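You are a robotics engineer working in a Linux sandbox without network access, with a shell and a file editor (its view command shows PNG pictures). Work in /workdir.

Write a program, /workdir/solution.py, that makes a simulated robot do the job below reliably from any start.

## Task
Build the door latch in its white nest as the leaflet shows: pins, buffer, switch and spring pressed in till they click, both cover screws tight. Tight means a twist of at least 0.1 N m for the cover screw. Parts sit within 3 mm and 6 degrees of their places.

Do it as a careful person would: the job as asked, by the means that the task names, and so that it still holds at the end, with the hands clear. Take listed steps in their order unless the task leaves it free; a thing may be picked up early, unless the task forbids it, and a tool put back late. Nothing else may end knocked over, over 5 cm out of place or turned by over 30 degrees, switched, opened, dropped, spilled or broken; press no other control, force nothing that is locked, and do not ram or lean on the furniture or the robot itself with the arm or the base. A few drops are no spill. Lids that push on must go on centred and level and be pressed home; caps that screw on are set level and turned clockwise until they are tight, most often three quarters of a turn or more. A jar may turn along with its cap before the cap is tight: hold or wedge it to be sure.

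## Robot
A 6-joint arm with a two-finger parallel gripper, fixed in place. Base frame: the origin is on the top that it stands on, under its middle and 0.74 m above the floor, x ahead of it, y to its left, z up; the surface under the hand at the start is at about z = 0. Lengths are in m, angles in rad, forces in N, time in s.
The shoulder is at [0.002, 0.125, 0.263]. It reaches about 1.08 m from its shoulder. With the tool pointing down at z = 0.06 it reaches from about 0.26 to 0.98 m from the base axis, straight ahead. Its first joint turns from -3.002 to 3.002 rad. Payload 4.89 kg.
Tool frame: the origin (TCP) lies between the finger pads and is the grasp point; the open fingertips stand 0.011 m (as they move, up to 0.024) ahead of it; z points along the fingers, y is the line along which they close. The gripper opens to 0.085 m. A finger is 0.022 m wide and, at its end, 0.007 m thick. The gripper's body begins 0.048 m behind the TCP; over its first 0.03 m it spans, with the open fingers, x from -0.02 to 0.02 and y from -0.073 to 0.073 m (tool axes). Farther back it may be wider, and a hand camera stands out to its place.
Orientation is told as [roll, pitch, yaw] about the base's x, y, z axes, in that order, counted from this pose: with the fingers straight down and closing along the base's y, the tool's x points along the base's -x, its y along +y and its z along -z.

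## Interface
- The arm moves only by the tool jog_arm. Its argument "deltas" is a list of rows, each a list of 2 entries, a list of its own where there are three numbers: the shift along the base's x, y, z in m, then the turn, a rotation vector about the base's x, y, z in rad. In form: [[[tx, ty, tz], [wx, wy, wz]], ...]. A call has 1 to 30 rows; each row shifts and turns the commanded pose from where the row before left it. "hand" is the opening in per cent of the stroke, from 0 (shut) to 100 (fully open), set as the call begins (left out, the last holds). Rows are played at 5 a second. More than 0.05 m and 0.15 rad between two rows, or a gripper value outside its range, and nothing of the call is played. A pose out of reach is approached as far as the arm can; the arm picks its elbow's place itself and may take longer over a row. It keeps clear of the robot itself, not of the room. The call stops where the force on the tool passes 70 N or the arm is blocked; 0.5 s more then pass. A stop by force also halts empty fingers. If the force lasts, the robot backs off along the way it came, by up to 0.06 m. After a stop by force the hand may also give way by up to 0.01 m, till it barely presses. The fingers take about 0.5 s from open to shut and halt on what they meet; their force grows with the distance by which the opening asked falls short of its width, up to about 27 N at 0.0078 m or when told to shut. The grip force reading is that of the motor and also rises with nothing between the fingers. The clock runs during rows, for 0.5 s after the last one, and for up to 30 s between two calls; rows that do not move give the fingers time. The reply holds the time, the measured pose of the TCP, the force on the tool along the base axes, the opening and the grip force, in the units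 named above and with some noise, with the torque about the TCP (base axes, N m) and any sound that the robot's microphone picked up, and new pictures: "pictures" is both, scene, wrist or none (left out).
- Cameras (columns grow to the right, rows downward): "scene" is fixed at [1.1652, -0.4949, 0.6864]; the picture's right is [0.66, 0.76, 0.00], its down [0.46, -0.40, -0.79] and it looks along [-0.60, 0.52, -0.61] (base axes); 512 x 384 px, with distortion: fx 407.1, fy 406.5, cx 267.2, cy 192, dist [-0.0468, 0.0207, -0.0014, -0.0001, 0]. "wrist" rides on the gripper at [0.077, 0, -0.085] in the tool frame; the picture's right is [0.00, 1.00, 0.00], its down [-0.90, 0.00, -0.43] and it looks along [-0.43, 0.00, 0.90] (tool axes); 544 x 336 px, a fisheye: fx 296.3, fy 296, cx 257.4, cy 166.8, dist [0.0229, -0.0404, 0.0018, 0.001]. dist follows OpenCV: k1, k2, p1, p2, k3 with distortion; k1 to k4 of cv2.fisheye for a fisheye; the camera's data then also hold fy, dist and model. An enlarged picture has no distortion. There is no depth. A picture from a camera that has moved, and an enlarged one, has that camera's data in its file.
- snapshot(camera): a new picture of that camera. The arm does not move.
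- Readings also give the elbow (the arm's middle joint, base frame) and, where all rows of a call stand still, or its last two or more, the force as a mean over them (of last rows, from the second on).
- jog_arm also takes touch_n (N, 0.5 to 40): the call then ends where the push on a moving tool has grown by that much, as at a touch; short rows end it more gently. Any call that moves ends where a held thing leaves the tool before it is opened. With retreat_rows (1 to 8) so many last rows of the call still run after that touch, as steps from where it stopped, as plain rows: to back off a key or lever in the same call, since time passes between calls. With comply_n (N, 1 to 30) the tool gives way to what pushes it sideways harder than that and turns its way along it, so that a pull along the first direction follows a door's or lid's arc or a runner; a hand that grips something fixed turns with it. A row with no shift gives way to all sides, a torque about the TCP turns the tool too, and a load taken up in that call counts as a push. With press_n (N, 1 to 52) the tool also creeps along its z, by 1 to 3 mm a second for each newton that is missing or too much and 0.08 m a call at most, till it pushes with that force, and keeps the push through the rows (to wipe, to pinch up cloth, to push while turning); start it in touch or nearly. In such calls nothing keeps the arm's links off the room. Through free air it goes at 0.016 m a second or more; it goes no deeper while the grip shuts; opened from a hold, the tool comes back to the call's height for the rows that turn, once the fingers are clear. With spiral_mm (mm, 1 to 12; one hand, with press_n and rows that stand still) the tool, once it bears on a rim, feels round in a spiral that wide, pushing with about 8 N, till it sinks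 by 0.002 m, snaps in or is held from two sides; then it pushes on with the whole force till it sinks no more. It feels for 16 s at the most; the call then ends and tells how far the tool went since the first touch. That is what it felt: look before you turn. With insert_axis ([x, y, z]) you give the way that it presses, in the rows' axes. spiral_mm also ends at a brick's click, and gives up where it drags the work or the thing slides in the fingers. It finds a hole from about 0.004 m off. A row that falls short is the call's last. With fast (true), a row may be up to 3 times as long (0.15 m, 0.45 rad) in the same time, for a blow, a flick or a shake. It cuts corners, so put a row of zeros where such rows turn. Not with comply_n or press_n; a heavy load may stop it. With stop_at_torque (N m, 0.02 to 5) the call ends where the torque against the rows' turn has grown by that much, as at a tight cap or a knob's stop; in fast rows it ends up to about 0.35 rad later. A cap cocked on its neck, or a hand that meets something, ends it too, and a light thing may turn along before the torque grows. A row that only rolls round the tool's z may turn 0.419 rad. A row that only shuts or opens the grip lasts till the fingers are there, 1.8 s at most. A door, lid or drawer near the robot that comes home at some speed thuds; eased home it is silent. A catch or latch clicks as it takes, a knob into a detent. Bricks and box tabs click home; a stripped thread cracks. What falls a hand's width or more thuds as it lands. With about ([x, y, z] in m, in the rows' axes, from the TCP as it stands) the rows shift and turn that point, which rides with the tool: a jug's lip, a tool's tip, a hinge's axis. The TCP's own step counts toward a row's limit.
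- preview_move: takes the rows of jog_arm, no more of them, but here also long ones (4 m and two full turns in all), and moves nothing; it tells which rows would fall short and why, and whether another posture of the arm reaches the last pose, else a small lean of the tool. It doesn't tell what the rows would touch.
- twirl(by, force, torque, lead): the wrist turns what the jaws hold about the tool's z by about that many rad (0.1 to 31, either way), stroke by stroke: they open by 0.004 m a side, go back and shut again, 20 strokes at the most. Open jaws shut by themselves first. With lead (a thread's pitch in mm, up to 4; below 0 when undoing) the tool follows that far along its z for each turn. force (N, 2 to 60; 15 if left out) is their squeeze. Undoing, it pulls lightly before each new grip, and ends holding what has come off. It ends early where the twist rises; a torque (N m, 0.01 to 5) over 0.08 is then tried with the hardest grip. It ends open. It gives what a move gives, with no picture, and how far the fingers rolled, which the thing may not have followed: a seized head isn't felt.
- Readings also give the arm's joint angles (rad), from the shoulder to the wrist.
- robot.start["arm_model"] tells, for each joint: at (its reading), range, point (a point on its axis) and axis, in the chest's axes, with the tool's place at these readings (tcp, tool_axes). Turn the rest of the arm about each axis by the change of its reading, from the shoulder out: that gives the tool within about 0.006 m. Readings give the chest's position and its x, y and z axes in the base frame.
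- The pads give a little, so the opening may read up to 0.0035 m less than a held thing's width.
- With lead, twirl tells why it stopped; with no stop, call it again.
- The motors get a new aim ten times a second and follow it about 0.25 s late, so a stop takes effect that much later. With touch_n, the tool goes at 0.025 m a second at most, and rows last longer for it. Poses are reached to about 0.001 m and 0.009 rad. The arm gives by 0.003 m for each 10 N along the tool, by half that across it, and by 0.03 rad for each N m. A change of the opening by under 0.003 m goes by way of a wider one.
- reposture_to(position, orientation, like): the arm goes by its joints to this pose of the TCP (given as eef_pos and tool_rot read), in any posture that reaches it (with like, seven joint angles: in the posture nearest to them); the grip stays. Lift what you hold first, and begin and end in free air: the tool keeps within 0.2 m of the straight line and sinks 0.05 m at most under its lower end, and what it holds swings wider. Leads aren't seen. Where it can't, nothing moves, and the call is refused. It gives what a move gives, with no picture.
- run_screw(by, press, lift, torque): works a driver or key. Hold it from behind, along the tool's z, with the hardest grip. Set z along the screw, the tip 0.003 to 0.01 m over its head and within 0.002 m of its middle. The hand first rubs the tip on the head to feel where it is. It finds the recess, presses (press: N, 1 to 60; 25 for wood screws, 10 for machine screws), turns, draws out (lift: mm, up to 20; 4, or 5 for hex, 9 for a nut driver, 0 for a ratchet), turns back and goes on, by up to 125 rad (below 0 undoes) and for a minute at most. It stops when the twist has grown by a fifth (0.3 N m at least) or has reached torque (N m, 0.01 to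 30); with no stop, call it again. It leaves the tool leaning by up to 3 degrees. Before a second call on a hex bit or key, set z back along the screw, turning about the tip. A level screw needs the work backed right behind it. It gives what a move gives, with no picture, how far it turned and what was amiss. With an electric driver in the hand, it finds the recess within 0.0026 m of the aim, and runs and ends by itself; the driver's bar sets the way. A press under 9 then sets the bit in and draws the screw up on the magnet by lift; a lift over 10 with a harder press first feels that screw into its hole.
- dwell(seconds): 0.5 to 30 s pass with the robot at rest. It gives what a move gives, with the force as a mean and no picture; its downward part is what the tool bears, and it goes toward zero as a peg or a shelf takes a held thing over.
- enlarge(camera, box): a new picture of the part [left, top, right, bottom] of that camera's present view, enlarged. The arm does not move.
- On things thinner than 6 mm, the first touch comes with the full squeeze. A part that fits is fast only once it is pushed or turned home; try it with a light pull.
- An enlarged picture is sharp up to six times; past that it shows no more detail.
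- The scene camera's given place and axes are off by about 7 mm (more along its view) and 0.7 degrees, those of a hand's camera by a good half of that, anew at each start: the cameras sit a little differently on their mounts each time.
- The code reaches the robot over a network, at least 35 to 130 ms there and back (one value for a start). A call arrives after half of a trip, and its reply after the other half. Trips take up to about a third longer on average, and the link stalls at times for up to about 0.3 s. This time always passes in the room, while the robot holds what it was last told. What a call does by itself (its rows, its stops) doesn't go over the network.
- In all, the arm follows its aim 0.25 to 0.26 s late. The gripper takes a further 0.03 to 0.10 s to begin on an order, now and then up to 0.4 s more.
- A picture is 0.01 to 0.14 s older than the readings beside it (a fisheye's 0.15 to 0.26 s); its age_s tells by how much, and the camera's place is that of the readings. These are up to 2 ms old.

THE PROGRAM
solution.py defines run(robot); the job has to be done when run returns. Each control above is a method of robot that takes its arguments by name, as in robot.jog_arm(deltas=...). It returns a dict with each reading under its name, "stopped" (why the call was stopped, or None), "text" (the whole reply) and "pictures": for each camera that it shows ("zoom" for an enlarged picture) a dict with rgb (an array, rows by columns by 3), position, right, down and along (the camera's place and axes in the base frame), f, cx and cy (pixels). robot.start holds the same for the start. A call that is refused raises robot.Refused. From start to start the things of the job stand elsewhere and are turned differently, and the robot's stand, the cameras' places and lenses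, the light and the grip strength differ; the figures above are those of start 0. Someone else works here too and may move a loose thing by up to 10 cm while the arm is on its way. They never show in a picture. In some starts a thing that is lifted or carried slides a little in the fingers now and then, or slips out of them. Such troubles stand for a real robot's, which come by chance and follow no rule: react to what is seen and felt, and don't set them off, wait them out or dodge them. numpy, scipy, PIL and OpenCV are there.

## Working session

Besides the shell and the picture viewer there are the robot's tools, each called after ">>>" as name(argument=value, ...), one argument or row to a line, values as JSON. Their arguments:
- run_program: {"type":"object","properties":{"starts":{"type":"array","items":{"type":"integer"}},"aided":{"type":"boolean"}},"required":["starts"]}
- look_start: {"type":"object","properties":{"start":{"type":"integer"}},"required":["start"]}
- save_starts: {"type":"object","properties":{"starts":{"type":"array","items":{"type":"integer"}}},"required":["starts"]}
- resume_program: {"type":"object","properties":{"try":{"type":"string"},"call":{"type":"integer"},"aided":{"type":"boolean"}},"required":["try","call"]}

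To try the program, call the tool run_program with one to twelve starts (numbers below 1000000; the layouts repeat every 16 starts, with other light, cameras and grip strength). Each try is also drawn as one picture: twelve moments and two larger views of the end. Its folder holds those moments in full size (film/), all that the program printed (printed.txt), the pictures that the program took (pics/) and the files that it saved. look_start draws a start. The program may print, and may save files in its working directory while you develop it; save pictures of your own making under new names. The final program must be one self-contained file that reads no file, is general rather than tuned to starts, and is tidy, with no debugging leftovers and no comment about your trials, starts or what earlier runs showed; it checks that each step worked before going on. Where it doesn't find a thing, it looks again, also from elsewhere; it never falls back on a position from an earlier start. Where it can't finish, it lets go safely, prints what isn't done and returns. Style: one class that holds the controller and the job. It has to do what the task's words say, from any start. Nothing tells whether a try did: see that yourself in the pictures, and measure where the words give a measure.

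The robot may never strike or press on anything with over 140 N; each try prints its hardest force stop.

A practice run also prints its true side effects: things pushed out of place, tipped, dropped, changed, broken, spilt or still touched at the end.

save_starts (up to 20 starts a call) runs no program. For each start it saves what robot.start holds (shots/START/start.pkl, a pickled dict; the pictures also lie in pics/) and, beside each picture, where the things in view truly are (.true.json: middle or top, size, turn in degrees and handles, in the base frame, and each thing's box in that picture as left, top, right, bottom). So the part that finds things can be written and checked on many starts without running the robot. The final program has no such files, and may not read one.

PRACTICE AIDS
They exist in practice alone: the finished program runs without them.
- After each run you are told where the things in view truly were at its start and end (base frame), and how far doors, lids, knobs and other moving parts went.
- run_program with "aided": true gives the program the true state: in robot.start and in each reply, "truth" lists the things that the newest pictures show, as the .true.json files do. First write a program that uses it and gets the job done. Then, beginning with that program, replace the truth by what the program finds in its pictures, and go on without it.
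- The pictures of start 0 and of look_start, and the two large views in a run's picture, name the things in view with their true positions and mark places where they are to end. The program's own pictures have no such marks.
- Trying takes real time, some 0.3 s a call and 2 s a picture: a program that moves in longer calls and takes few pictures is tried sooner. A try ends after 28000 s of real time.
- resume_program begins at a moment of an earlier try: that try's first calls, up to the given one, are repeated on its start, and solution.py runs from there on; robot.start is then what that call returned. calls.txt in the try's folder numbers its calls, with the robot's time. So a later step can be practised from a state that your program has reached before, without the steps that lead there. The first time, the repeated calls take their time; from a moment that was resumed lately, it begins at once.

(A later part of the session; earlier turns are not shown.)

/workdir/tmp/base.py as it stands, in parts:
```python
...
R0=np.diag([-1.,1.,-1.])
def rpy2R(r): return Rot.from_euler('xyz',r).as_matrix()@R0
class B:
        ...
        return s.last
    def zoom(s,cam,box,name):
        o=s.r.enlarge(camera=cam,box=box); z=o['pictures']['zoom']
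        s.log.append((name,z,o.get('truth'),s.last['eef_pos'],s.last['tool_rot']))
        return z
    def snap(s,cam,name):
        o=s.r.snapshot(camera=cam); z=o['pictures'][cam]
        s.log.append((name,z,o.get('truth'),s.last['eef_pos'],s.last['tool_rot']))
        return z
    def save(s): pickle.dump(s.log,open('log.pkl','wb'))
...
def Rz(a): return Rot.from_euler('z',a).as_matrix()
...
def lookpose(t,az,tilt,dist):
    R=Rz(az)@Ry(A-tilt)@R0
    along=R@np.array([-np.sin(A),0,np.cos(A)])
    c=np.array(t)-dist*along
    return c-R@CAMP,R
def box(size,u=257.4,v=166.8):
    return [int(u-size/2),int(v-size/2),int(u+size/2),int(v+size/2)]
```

View /workdir/tmp/p0.png

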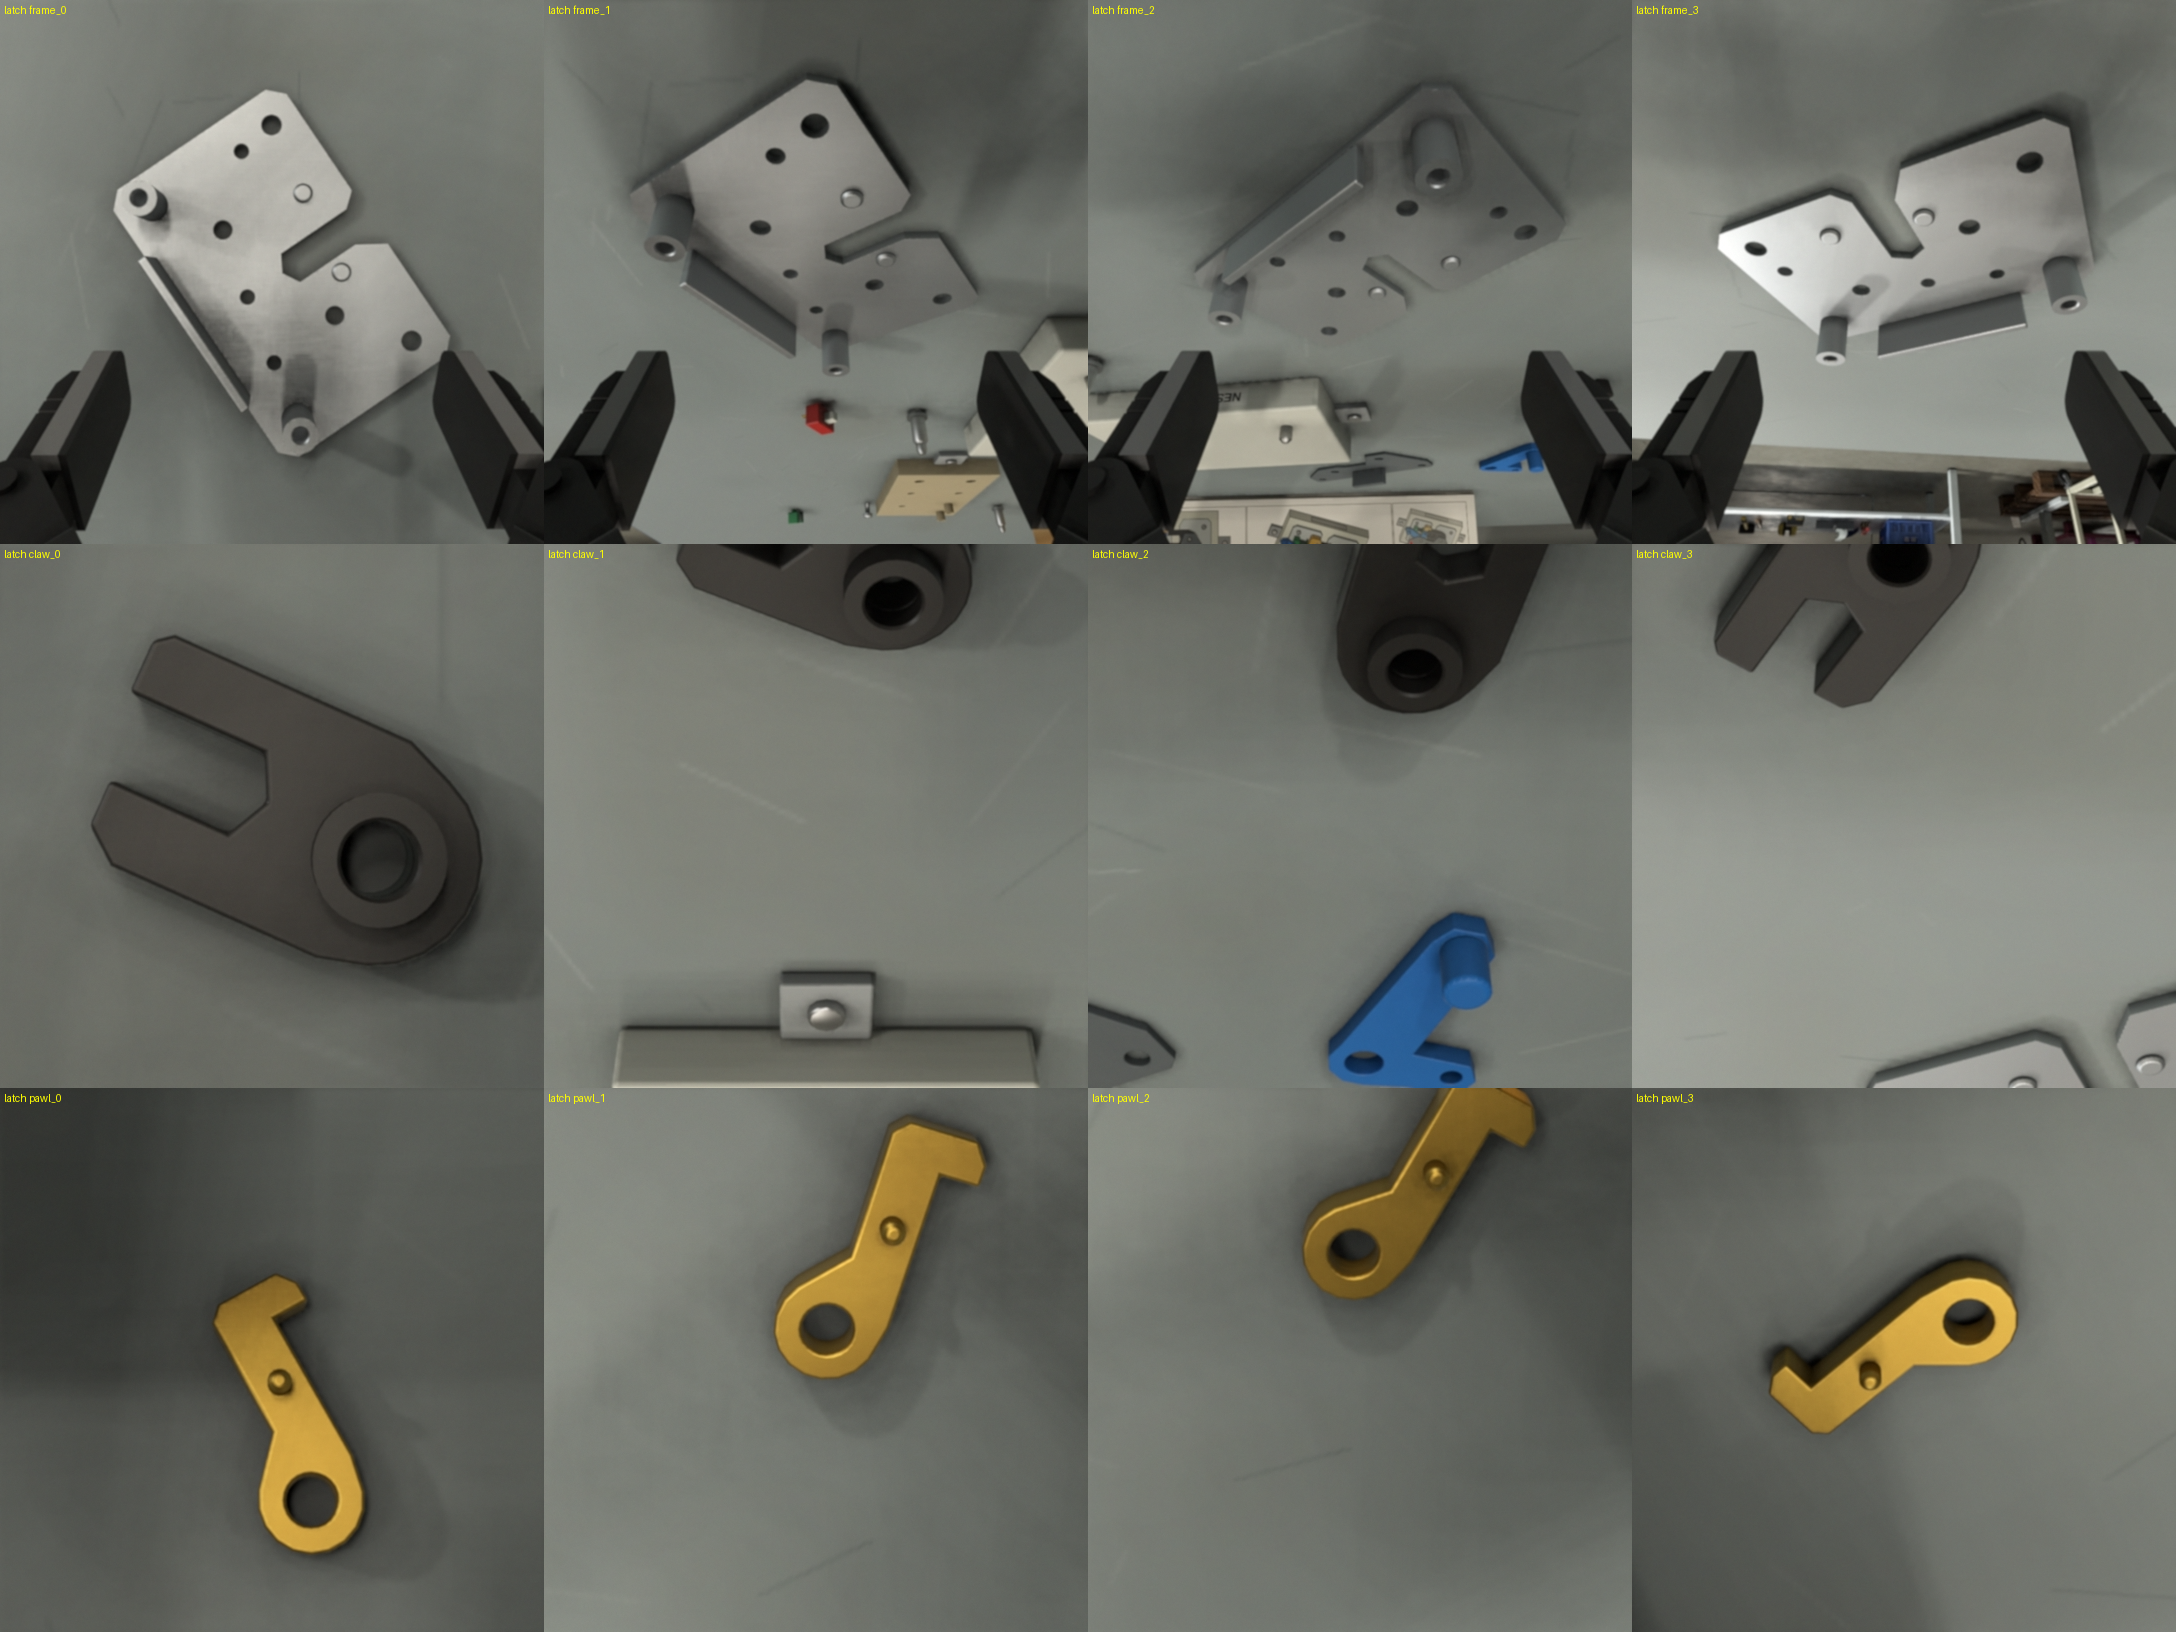

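View /workdir/tmp/p1.png

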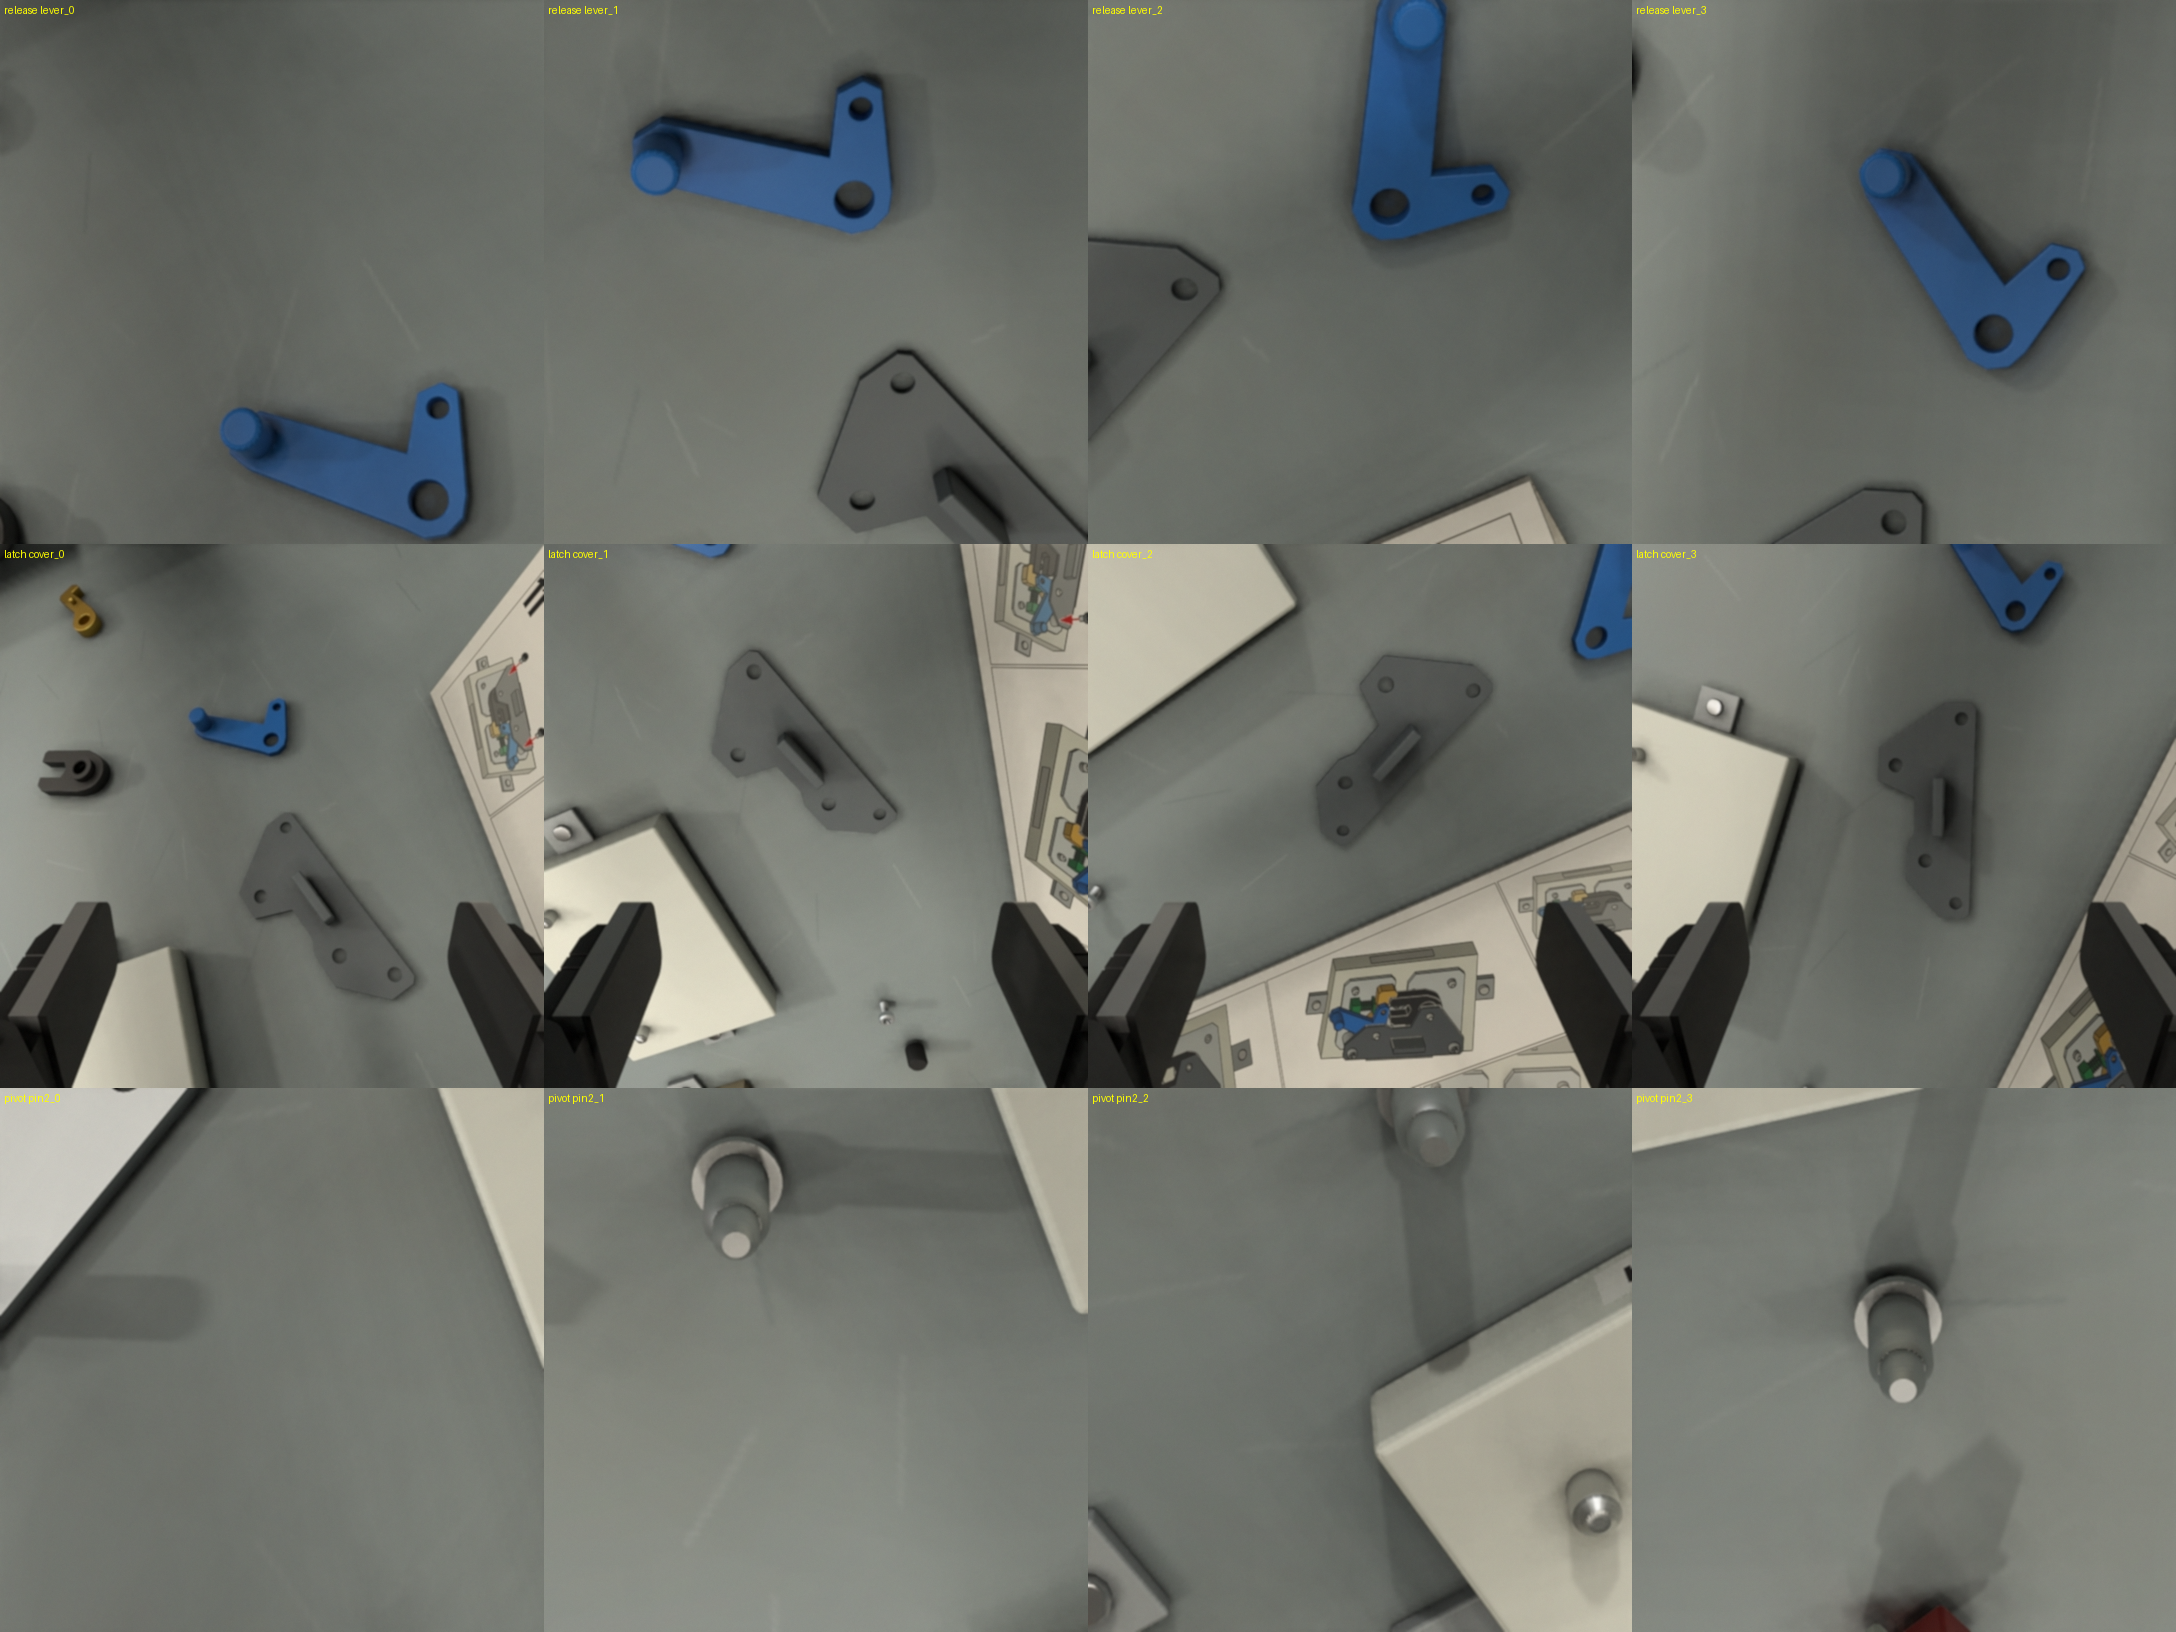

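View /workdir/tmp/p2.png

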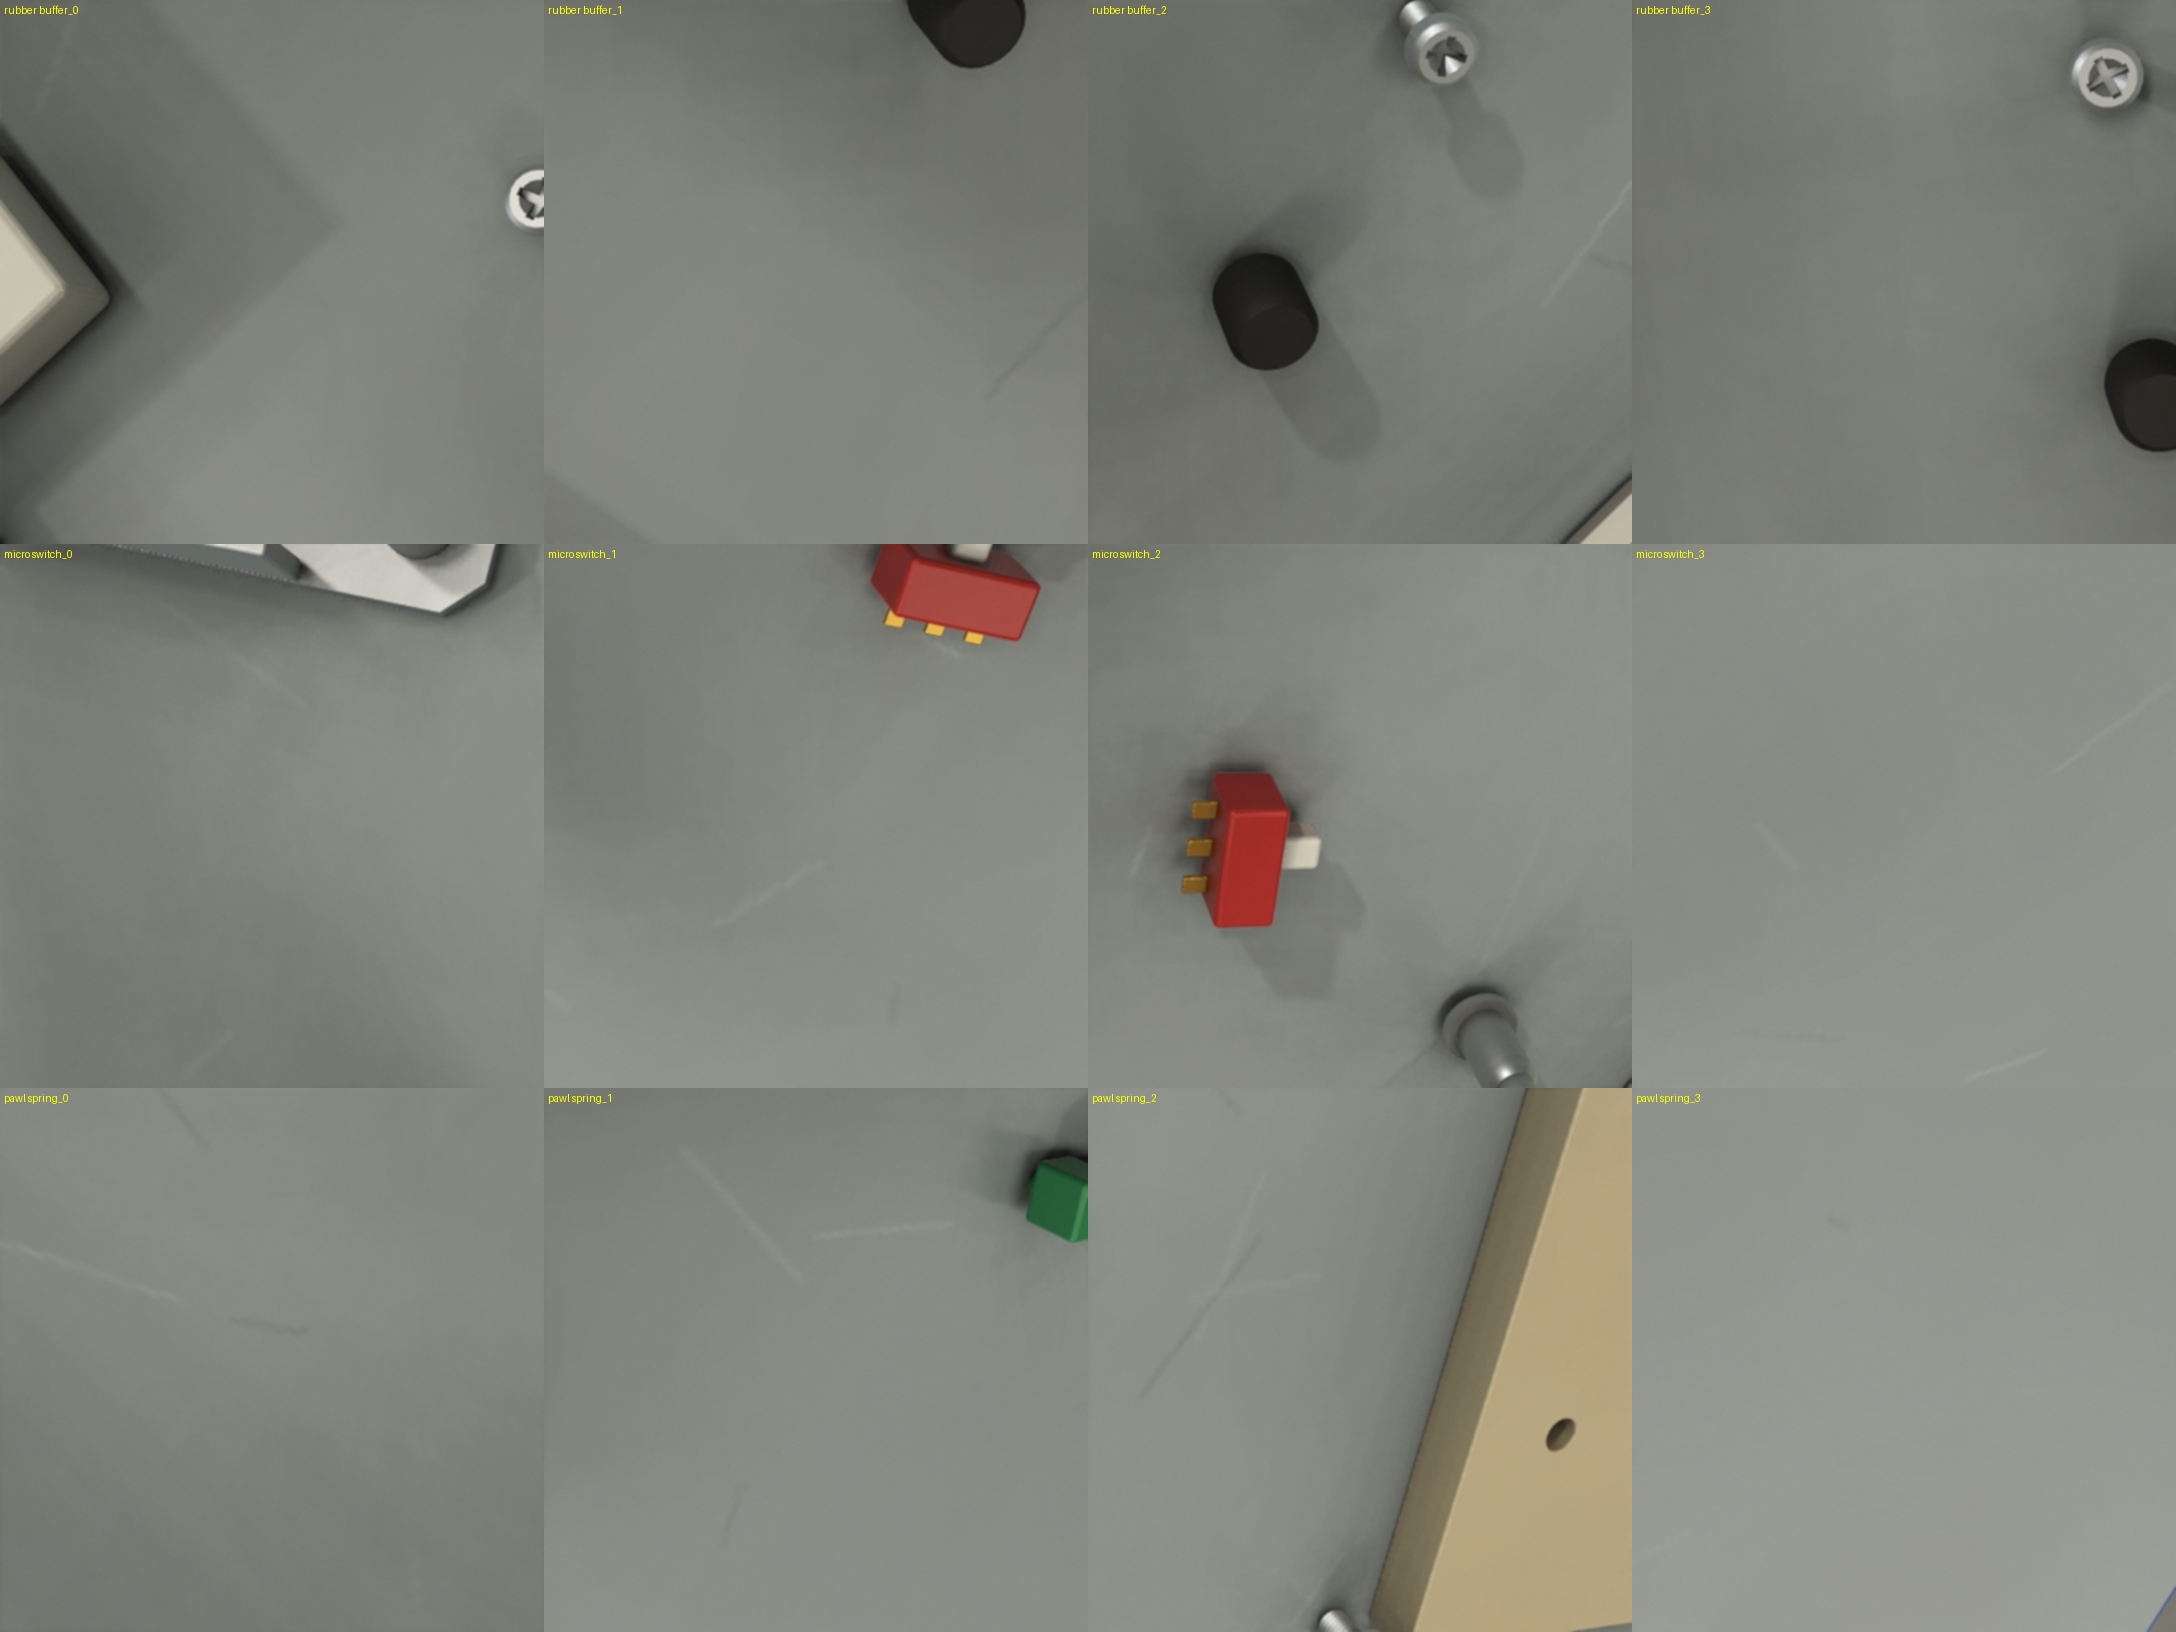

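View /workdir/tmp/p3.png

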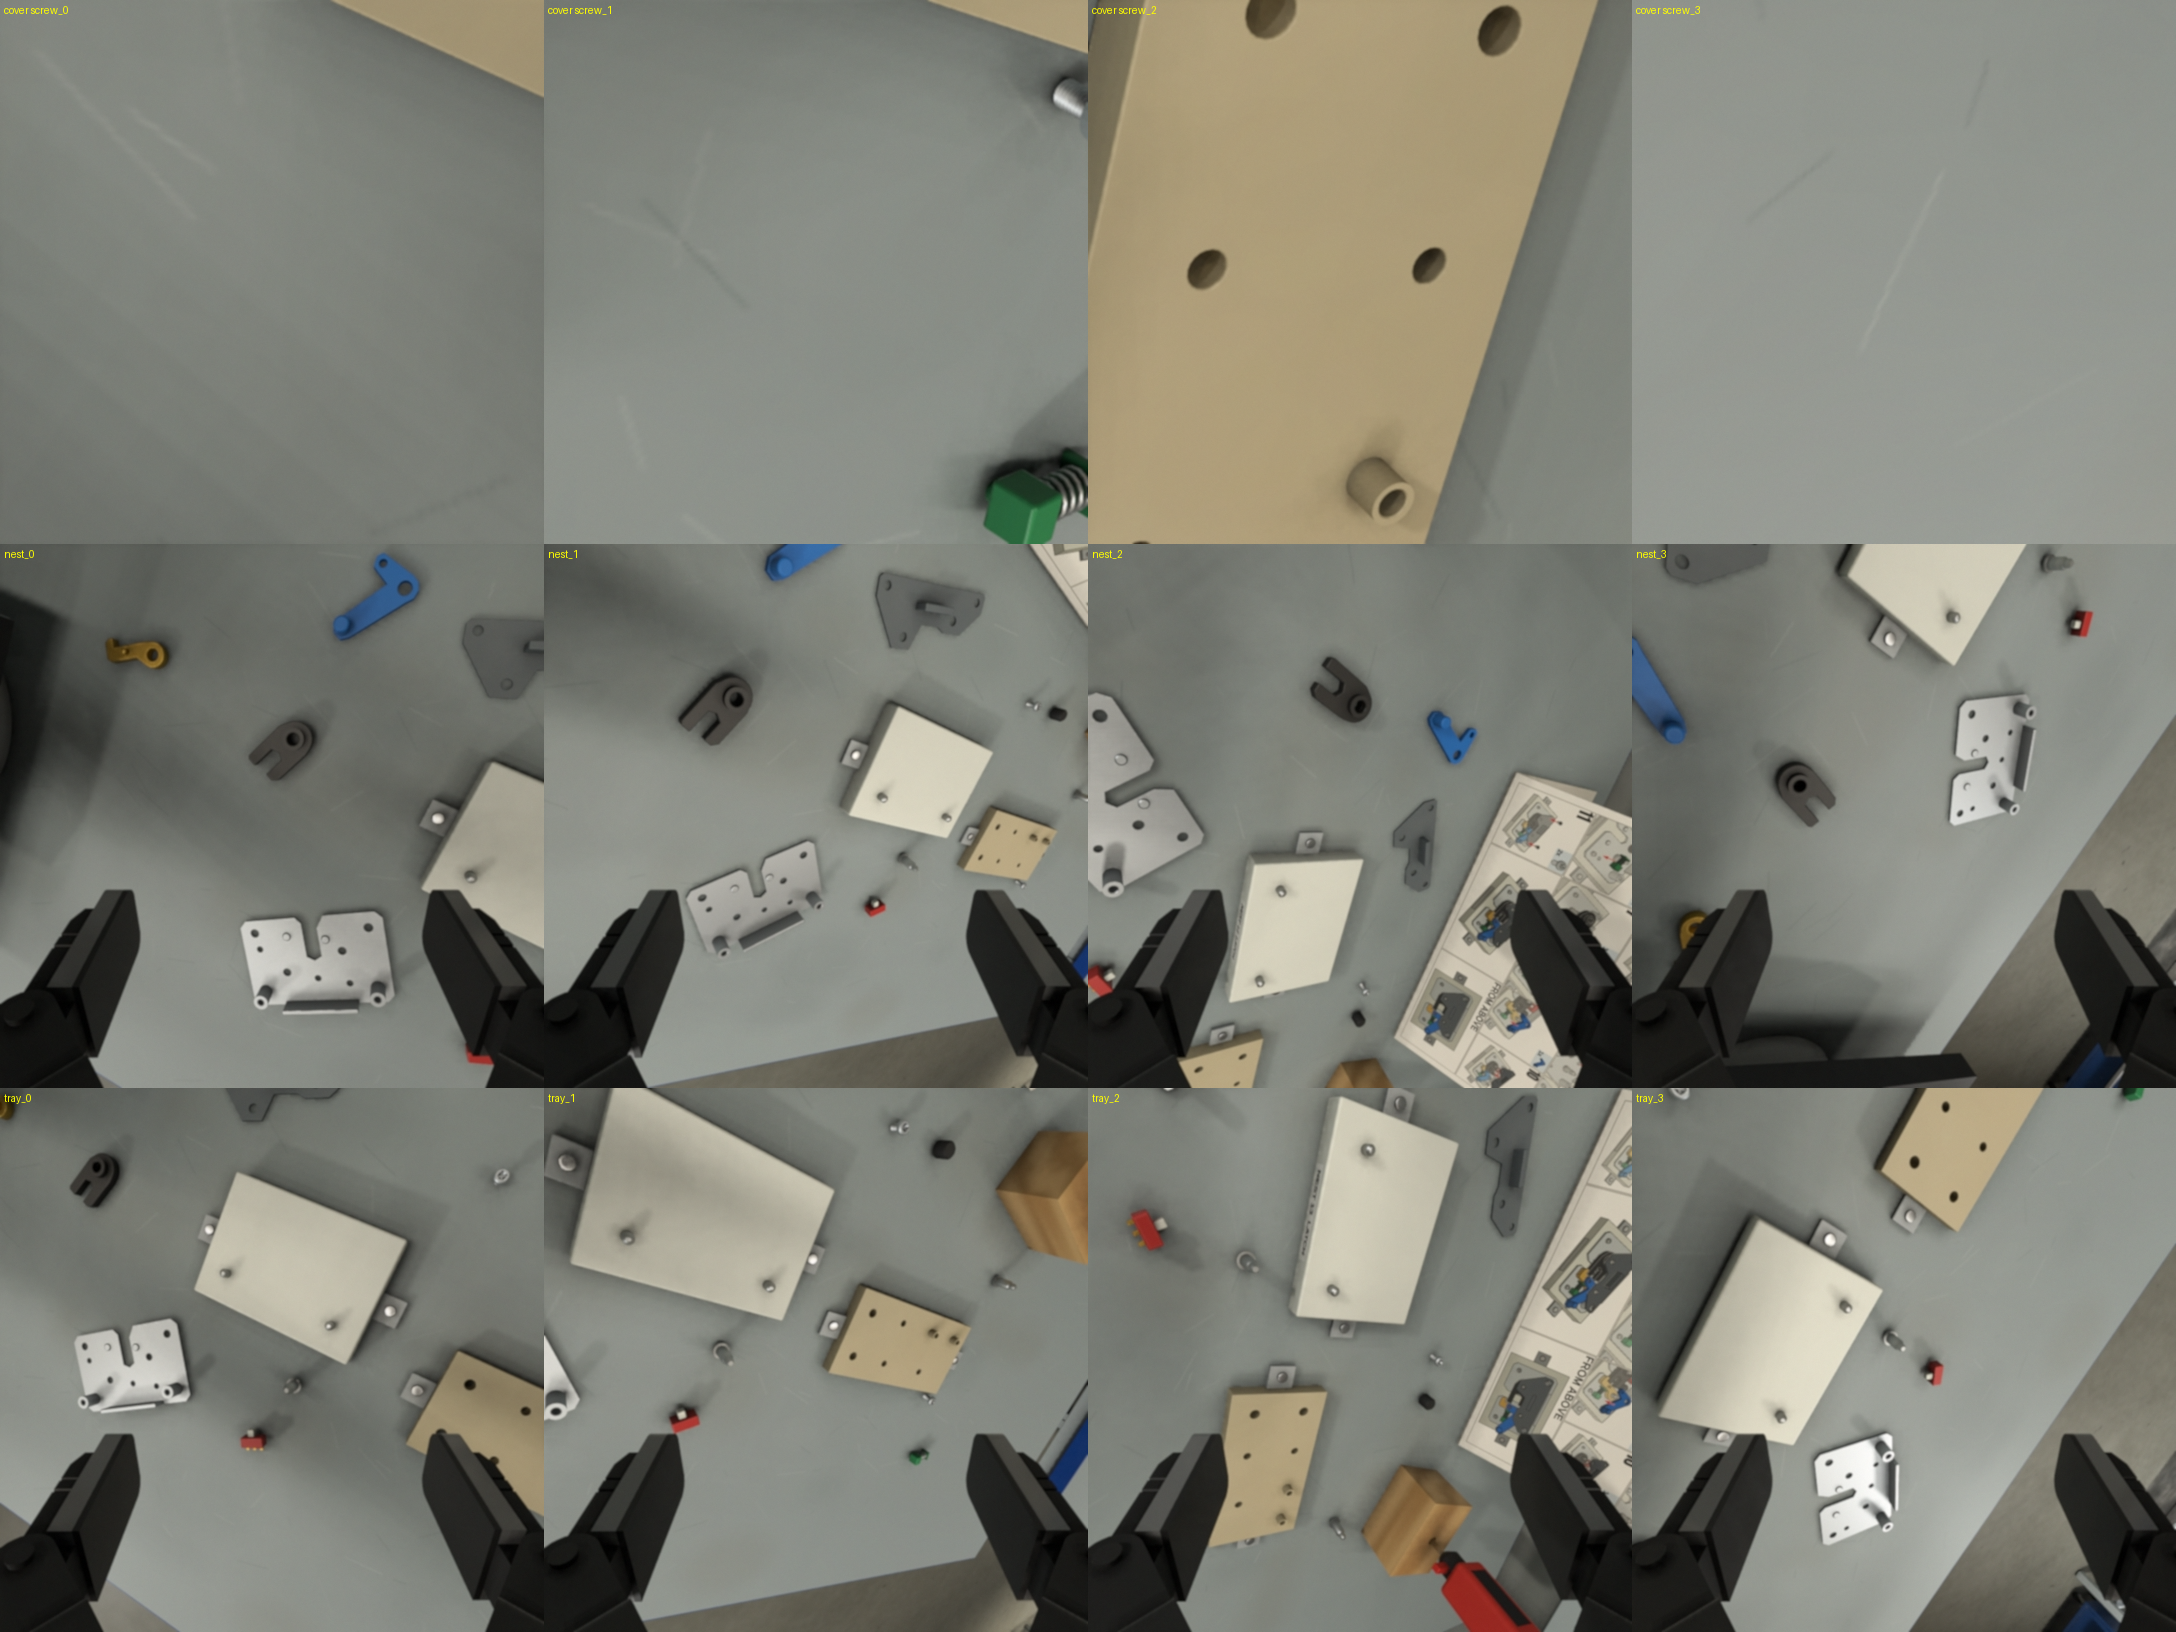

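```bash
cd /workdir; cat > tmp/chk.py <<'E'
import sys; sys.path.insert(0,'tmp')
from base import *
np.set_printoptions(precision=4,suppress=True,linewidth=200)
L=pickle.load(open('runs/006_start0/log.pkl','rb'))
T={}
for t in json.load(open('shots/0/pics/000_scene.true.json'))['things']:
    n=t['name']; n=n+'2' if n in T else n
    T[n]=t
for name,z,tr,p,r in L[:28]:
    n,k=name.split('_'); k=int(k)
    t=T[n]; c=np.array(t['centre'])
    az,tl=[(0,0),(0,0.9),(1.4,0.9),(-1.4,0.9) if c[1]<0.15 else (0.7,0.5)][k]
    if n=='latch pawl' and k==1: az=0.8; tl=0.5
    pp,R=lookpose(c,az,tl,0.17)
    if pp[2]<0.04: pp,R=lookpose(c,az,tl,0.19)
    Rm=rpy2R(r)
    C=np.array([z['right'],z['down'],z['along']]).T
    print(name,(np.array(p)-pp)*1000,Rot.from_matrix(Rm@R.T).as_rotvec(),Rm.T@(z['position']-p)*1000, Rm.T@z['along'])
E
python3 tmp/chk.py; sed -n 1,60p runs/006_start0/calls.txt | tr '\n' ';'
```

```text
latch frame_0 [ 0.1926 -1.6     0.5686] [-0.0018 -0.002  -0.0011] [ 77.2083  -0.1359 -84.3464] [-0.4312  0.0006  0.9023]
latch frame_1 [ 0.547  -1.     -0.5556] [0.    0.001 0.   ] [ 77.4321  -0.3    -85.0772] [-0.4325 -0.0003  0.9016]
latch frame_2 [ 0.4291  0.1593 -0.1556] [ 0.0079 -0.0014 -0.    ] [ 76.7526   0.86   -85.3682] [-0.4296 -0.003   0.903 ]
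latch frame_3 [-0.2709 -0.9593 -1.4556] [-0.0063  0.0007 -0.0009] [ 76.6286  -0.9006 -84.8433] [-0.4291  0.0011  0.9032]
latch claw_0 [ 0.1926  0.     -1.0314] [-0.0036  0.004  -0.0003] [ 77.8422  -0.9038 -84.1496] [-0.4357  0.0017  0.9001]
latch claw_1 [10.847  -0.3    74.4444] [-0.0028  0.156  -0.0011] [ 77.346   -0.1555 -85.1618] [-0.4302 -0.0001  0.9028]
latch claw_2 [12.2291 -0.9407 75.0444] [-0.1537  0.0264  0.001 ] [ 76.8069   1.0711 -85.205 ] [-0.43   -0.0028  0.9028]
latch claw_3 [10.8291 -1.7593 74.1444] [ 0.1484  0.0275 -0.0007] [ 76.2784  -1.1935 -84.9251] [-0.4284  0.0033  0.9037]
latch pawl_0 [10.2926 -1.5    74.2686] [0.    0.163 0.   ] [ 78.5237  -0.3    -84.1201] [-0.4374  0.001   0.8993]
latch pawl_1 [12.2649 -1.6362 74.153 ] [-0.1135  0.1127  0.0029] [ 78.1474   0.674  -84.3731] [-0.4342 -0.0024  0.9008]
latch pawl_2 [13.3291 15.5593 94.5444] [-0.3856  0.1746 -0.3852] [ 77.4707   0.8097 -83.9671] [-0.4311  0.0002  0.9023]
latch pawl_3 [12.6291 15.5407 94.5444] [ 0.4196 -0.039  -0.3833] [ 76.4879  -0.87   -85.1454] [-0.4278  0.0031  0.9039]
release lever_0 [13.3926 15.2    94.3686] [-0.2316  0.4108 -0.324 ] [ 77.8973  -0.4741 -84.026 ] [-0.4337  0.0021  0.901 ]
release lever_1 [12.947  15.6    93.0444] [ 0.1107  0.4129 -0.3822] [ 77.4007  -0.6347 -85.091 ] [-0.4322  0.003   0.9017]
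release lever_2 [13.2291 15.3593 93.8444] [-0.3806  0.1817 -0.3811] [ 77.6059   0.6007 -84.9553] [-0.4324 -0.0022  0.9016]
release lever_3 [13.8614 16.0675 93.053 ] [-0.304   0.2852 -0.3921] [ 78.339   -0.2334 -84.691 ] [-0.4338  0.0018  0.901 ]
latch cover_0 [13.5926 15.9    93.5686] [-0.2324  0.413  -0.3224] [ 77.6841  -1.1795 -84.3237] [-0.434   0.0024  0.9009]
latch cover_1 [13.047  15.2    94.1444] [ 0.1099  0.4089 -0.3823] [ 77.7008  -0.6801 -85.1235] [-0.4316  0.0014  0.902 ]
latch cover_2 [13.0291 15.6593 93.9444] [-0.382   0.181  -0.3855] [ 77.7323   0.5472 -84.7764] [-0.4333 -0.001   0.9012]
latch cover_3 [13.7614 15.6675 93.453 ] [-0.3014  0.2811 -0.3946] [ 77.9895   0.1579 -85.1126] [-0.4332  0.0015  0.9013]
pivot pin2_0 [12.5926 17.3    94.3686] [-0.2308  0.4126 -0.3236] [ 77.9748  -0.5966 -83.8856] [-0.4327  0.0019  0.9015]
pivot pin2_1 [13.747  16.2    94.7444] [ 0.1072  0.4095 -0.3788] [ 77.9664  -0.4138 -85.3201] [-0.4321 -0.0001  0.9019]
pivot pin2_2 [13.0291 17.0593 94.3444] [-0.3806  0.1762 -0.3814] [ 77.8055   0.6188 -84.7139] [-0.4308 -0.0012  0.9024]
pivot pin2_3 [11.9291 15.4407 93.6444] [ 0.4188 -0.0344 -0.3813] [ 76.3863  -1.0652 -85.3137] [-0.4294  0.0034  0.9031]
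rubber buffer_0 [-31.0074 -37.      93.8686] [-0.2865  0.2267 -0.7123] [ 77.3215  -1.0973 -83.9323] [-0.4324  0.0041  0.9016]
rubber buffer_1 [-30.953  -36.5     95.4444] [ 0.3762  0.2248 -0.6638] [ 77.4021  -0.8474 -85.0158] [-0.4315  0.0006  0.9021]
rubber buffer_2 [-31.6709 -35.9407  94.8444] [-0.152   0.4088 -0.6687] [ 77.6993   0.4206 -84.6869] [-0.4305 -0.0011  0.9025]
rubber buffer_3 [-31.2386 -35.9325  93.353 ] [-0.0748  0.2289 -0.7644] [ 78.2656  -0.5009 -84.8592] [-0.4327  0.0011  0.9015]
1 0.7 s jog_arm;2 3.8 s jog_arm;3 5.5 s jog_arm;4 6.7 s dwell;5 6.7 s enlarge;6 7.7 s jog_arm;7 9.6 s jog_arm;8 10.5 s jog_arm;9 11.7 s dwell;10 11.7 s enlarge;11 12.7 s jog_arm;12 15.2 s jog_arm;13 16.1 s jog_arm;14 17.3 s dwell;15 17.3 s enlarge;16 18.3 s jog_arm;17 22.8 s jog_arm;18 23.7 s jog_arm;19 24.9 s dwell;20 24.9 s enlarge;21 25.9 s jog_arm;22 28.8 s jog_arm;23 29.8 s jog_arm;24 30.9 s dwell;25 30.9 s enlarge;26 31.9 s jog_arm;27 33.9 s jog_arm;28 34.6 s jog_arm;29 35.8 s dwell;30 35.8 s enlarge;31 36.7 s jog_arm;32 39.3 s jog_arm;33 40.2 s jog_arm;34 41.4 s dwell;35 41.4 s enlarge;36 42.3 s jog_arm;37 46.9 s jog_arm;38 47.8 s jog_arm;39 49.0 s dwell;40 49.0 s enlarge;41 49.9 s jog_arm;42 52.9 s jog_arm;43 53.8 s jog_arm;44 55.0 s dwell;45 55.0 s enlarge;46 56.0 s jog_arm;47 57.9 s jog_arm;48 58.8 s jog_arm;49 60.0 s dwell;50 60.0 s enlarge;51 61.0 s jog_arm;52 62.1 s jog_arm;53 63.1 s jog_arm;54 64.3 s dwell;55 64.3 s enlarge;56 65.3 s jog_arm;57 69.8 s jog_arm;58 70.8 s jog_arm;59 71.9 s dwell;60 71.9 s enlarge;
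```

```bash
cd /workdir; python3 - <<'E'
s=open('tmp/base.py').read()
a=s.index('    def go('); b=s.index('    def zoom(')
s=s[:a]+'''    def upd(s,o):
        s.last=o; s.p=np.array(o['eef_pos'],float); s.R=rpy2R(o['tool_rot']); return o
    def go(s,p,R=None,hand=None,step=0.05,tries=1,settle=0,**k):
        R=s.R if R is None else R
        p=np.array(p,float)
        for it in range(tries):
            d=p-s.p; w=Rot.from_matrix(R@s.R.T).as_rotvec()
            n=int(max(1,np.ceil(np.linalg.norm(d)/(step*.98)),np.ceil(np.linalg.norm(w)/0.147)))
            rows=[[list(d/n),list(w/n)]]*n+[[[0,0,0],[0,0,0]]]*settle
            while rows:
                if hand is not None: k['hand']=hand
                o=s.upd(s.r.jog_arm(deltas=rows[:30],**k)); rows=rows[30:]
                if o['stopped']: print('STOP',o['stopped']); return o
            if np.linalg.norm(p-s.p)>0.005: print('SHORT',p,[l for l in o['text'].split('\\n') if l.split(':')[0] not in ('clock','tool_rot','ft_force','torque','width','grasp_force','elbow','chest position','chest axes')])
        return s.last
'''+s[b:]
open('tmp/base.py','w').write(s)
E
cat tmp/base.py > solution.py; cat >> solution.py <<'E'
import time
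def run(robot):
    b=B(robot); t0=time.time()
    T={}
    for t in robot.start['truth']:
        n=t['name']; n=n+'2' if n in T else n
        T[n]=t
    b.go([0.5,0,0.25]); 
    for i in range(4):
        o=b.upd(robot.dwell(seconds=0.5)); z=b.snap('wrist','still'); print(o['eef_pos'],o['tool_rot'],z['position'],z['along'],o['ft_force'],o['torque'],o['joint angles'],time.time()-t0)
    T['nest']={'centre':[0.55,0.14,0.02],'size':[0.2,0.1,0.1]}
    for n in ['latch frame','latch claw','latch pawl','release lever','latch cover','pivot pin2','rubber buffer','micro switch','pawl spring','nest']:
        t=T[n]; c=np.array(t['centre']); sz=max(t['size'])
        d=0.18 if sz<0.15 else 0.25
        az0=np.arctan2(c[1],c[0])
        V=[(0,0),(-1.5,0.45),(1.5,0.45),(0,0.45),(2.7,0.45)]
        if sz<0.15: V+=[(1.3,1.2)]
        if sz<0.03: V+=[(0,1.3)]
        for k,(az,tl) in enumerate(V):
            dd=d+(0.07 if tl>1 else 0)
            p,R=lookpose(c,az+az0,tl,dd)
            if k==4:
                b.go(p,Rz(az0+1.3)@R0)
            if k==0: b.go([p[0],p[1],0.12],R)
            b.go(p,R,settle=3)
            b.zoom('wrist',box(max(56,296*sz*1.3/dd)),f'{n}_{k}')
        b.go(b.p+[0,0,0.05],Rz(az0+0.5)@R0)
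        print(n,time.time()-t0,b.last['clock'])
    b.save()
E
```

```text
(no output)
```

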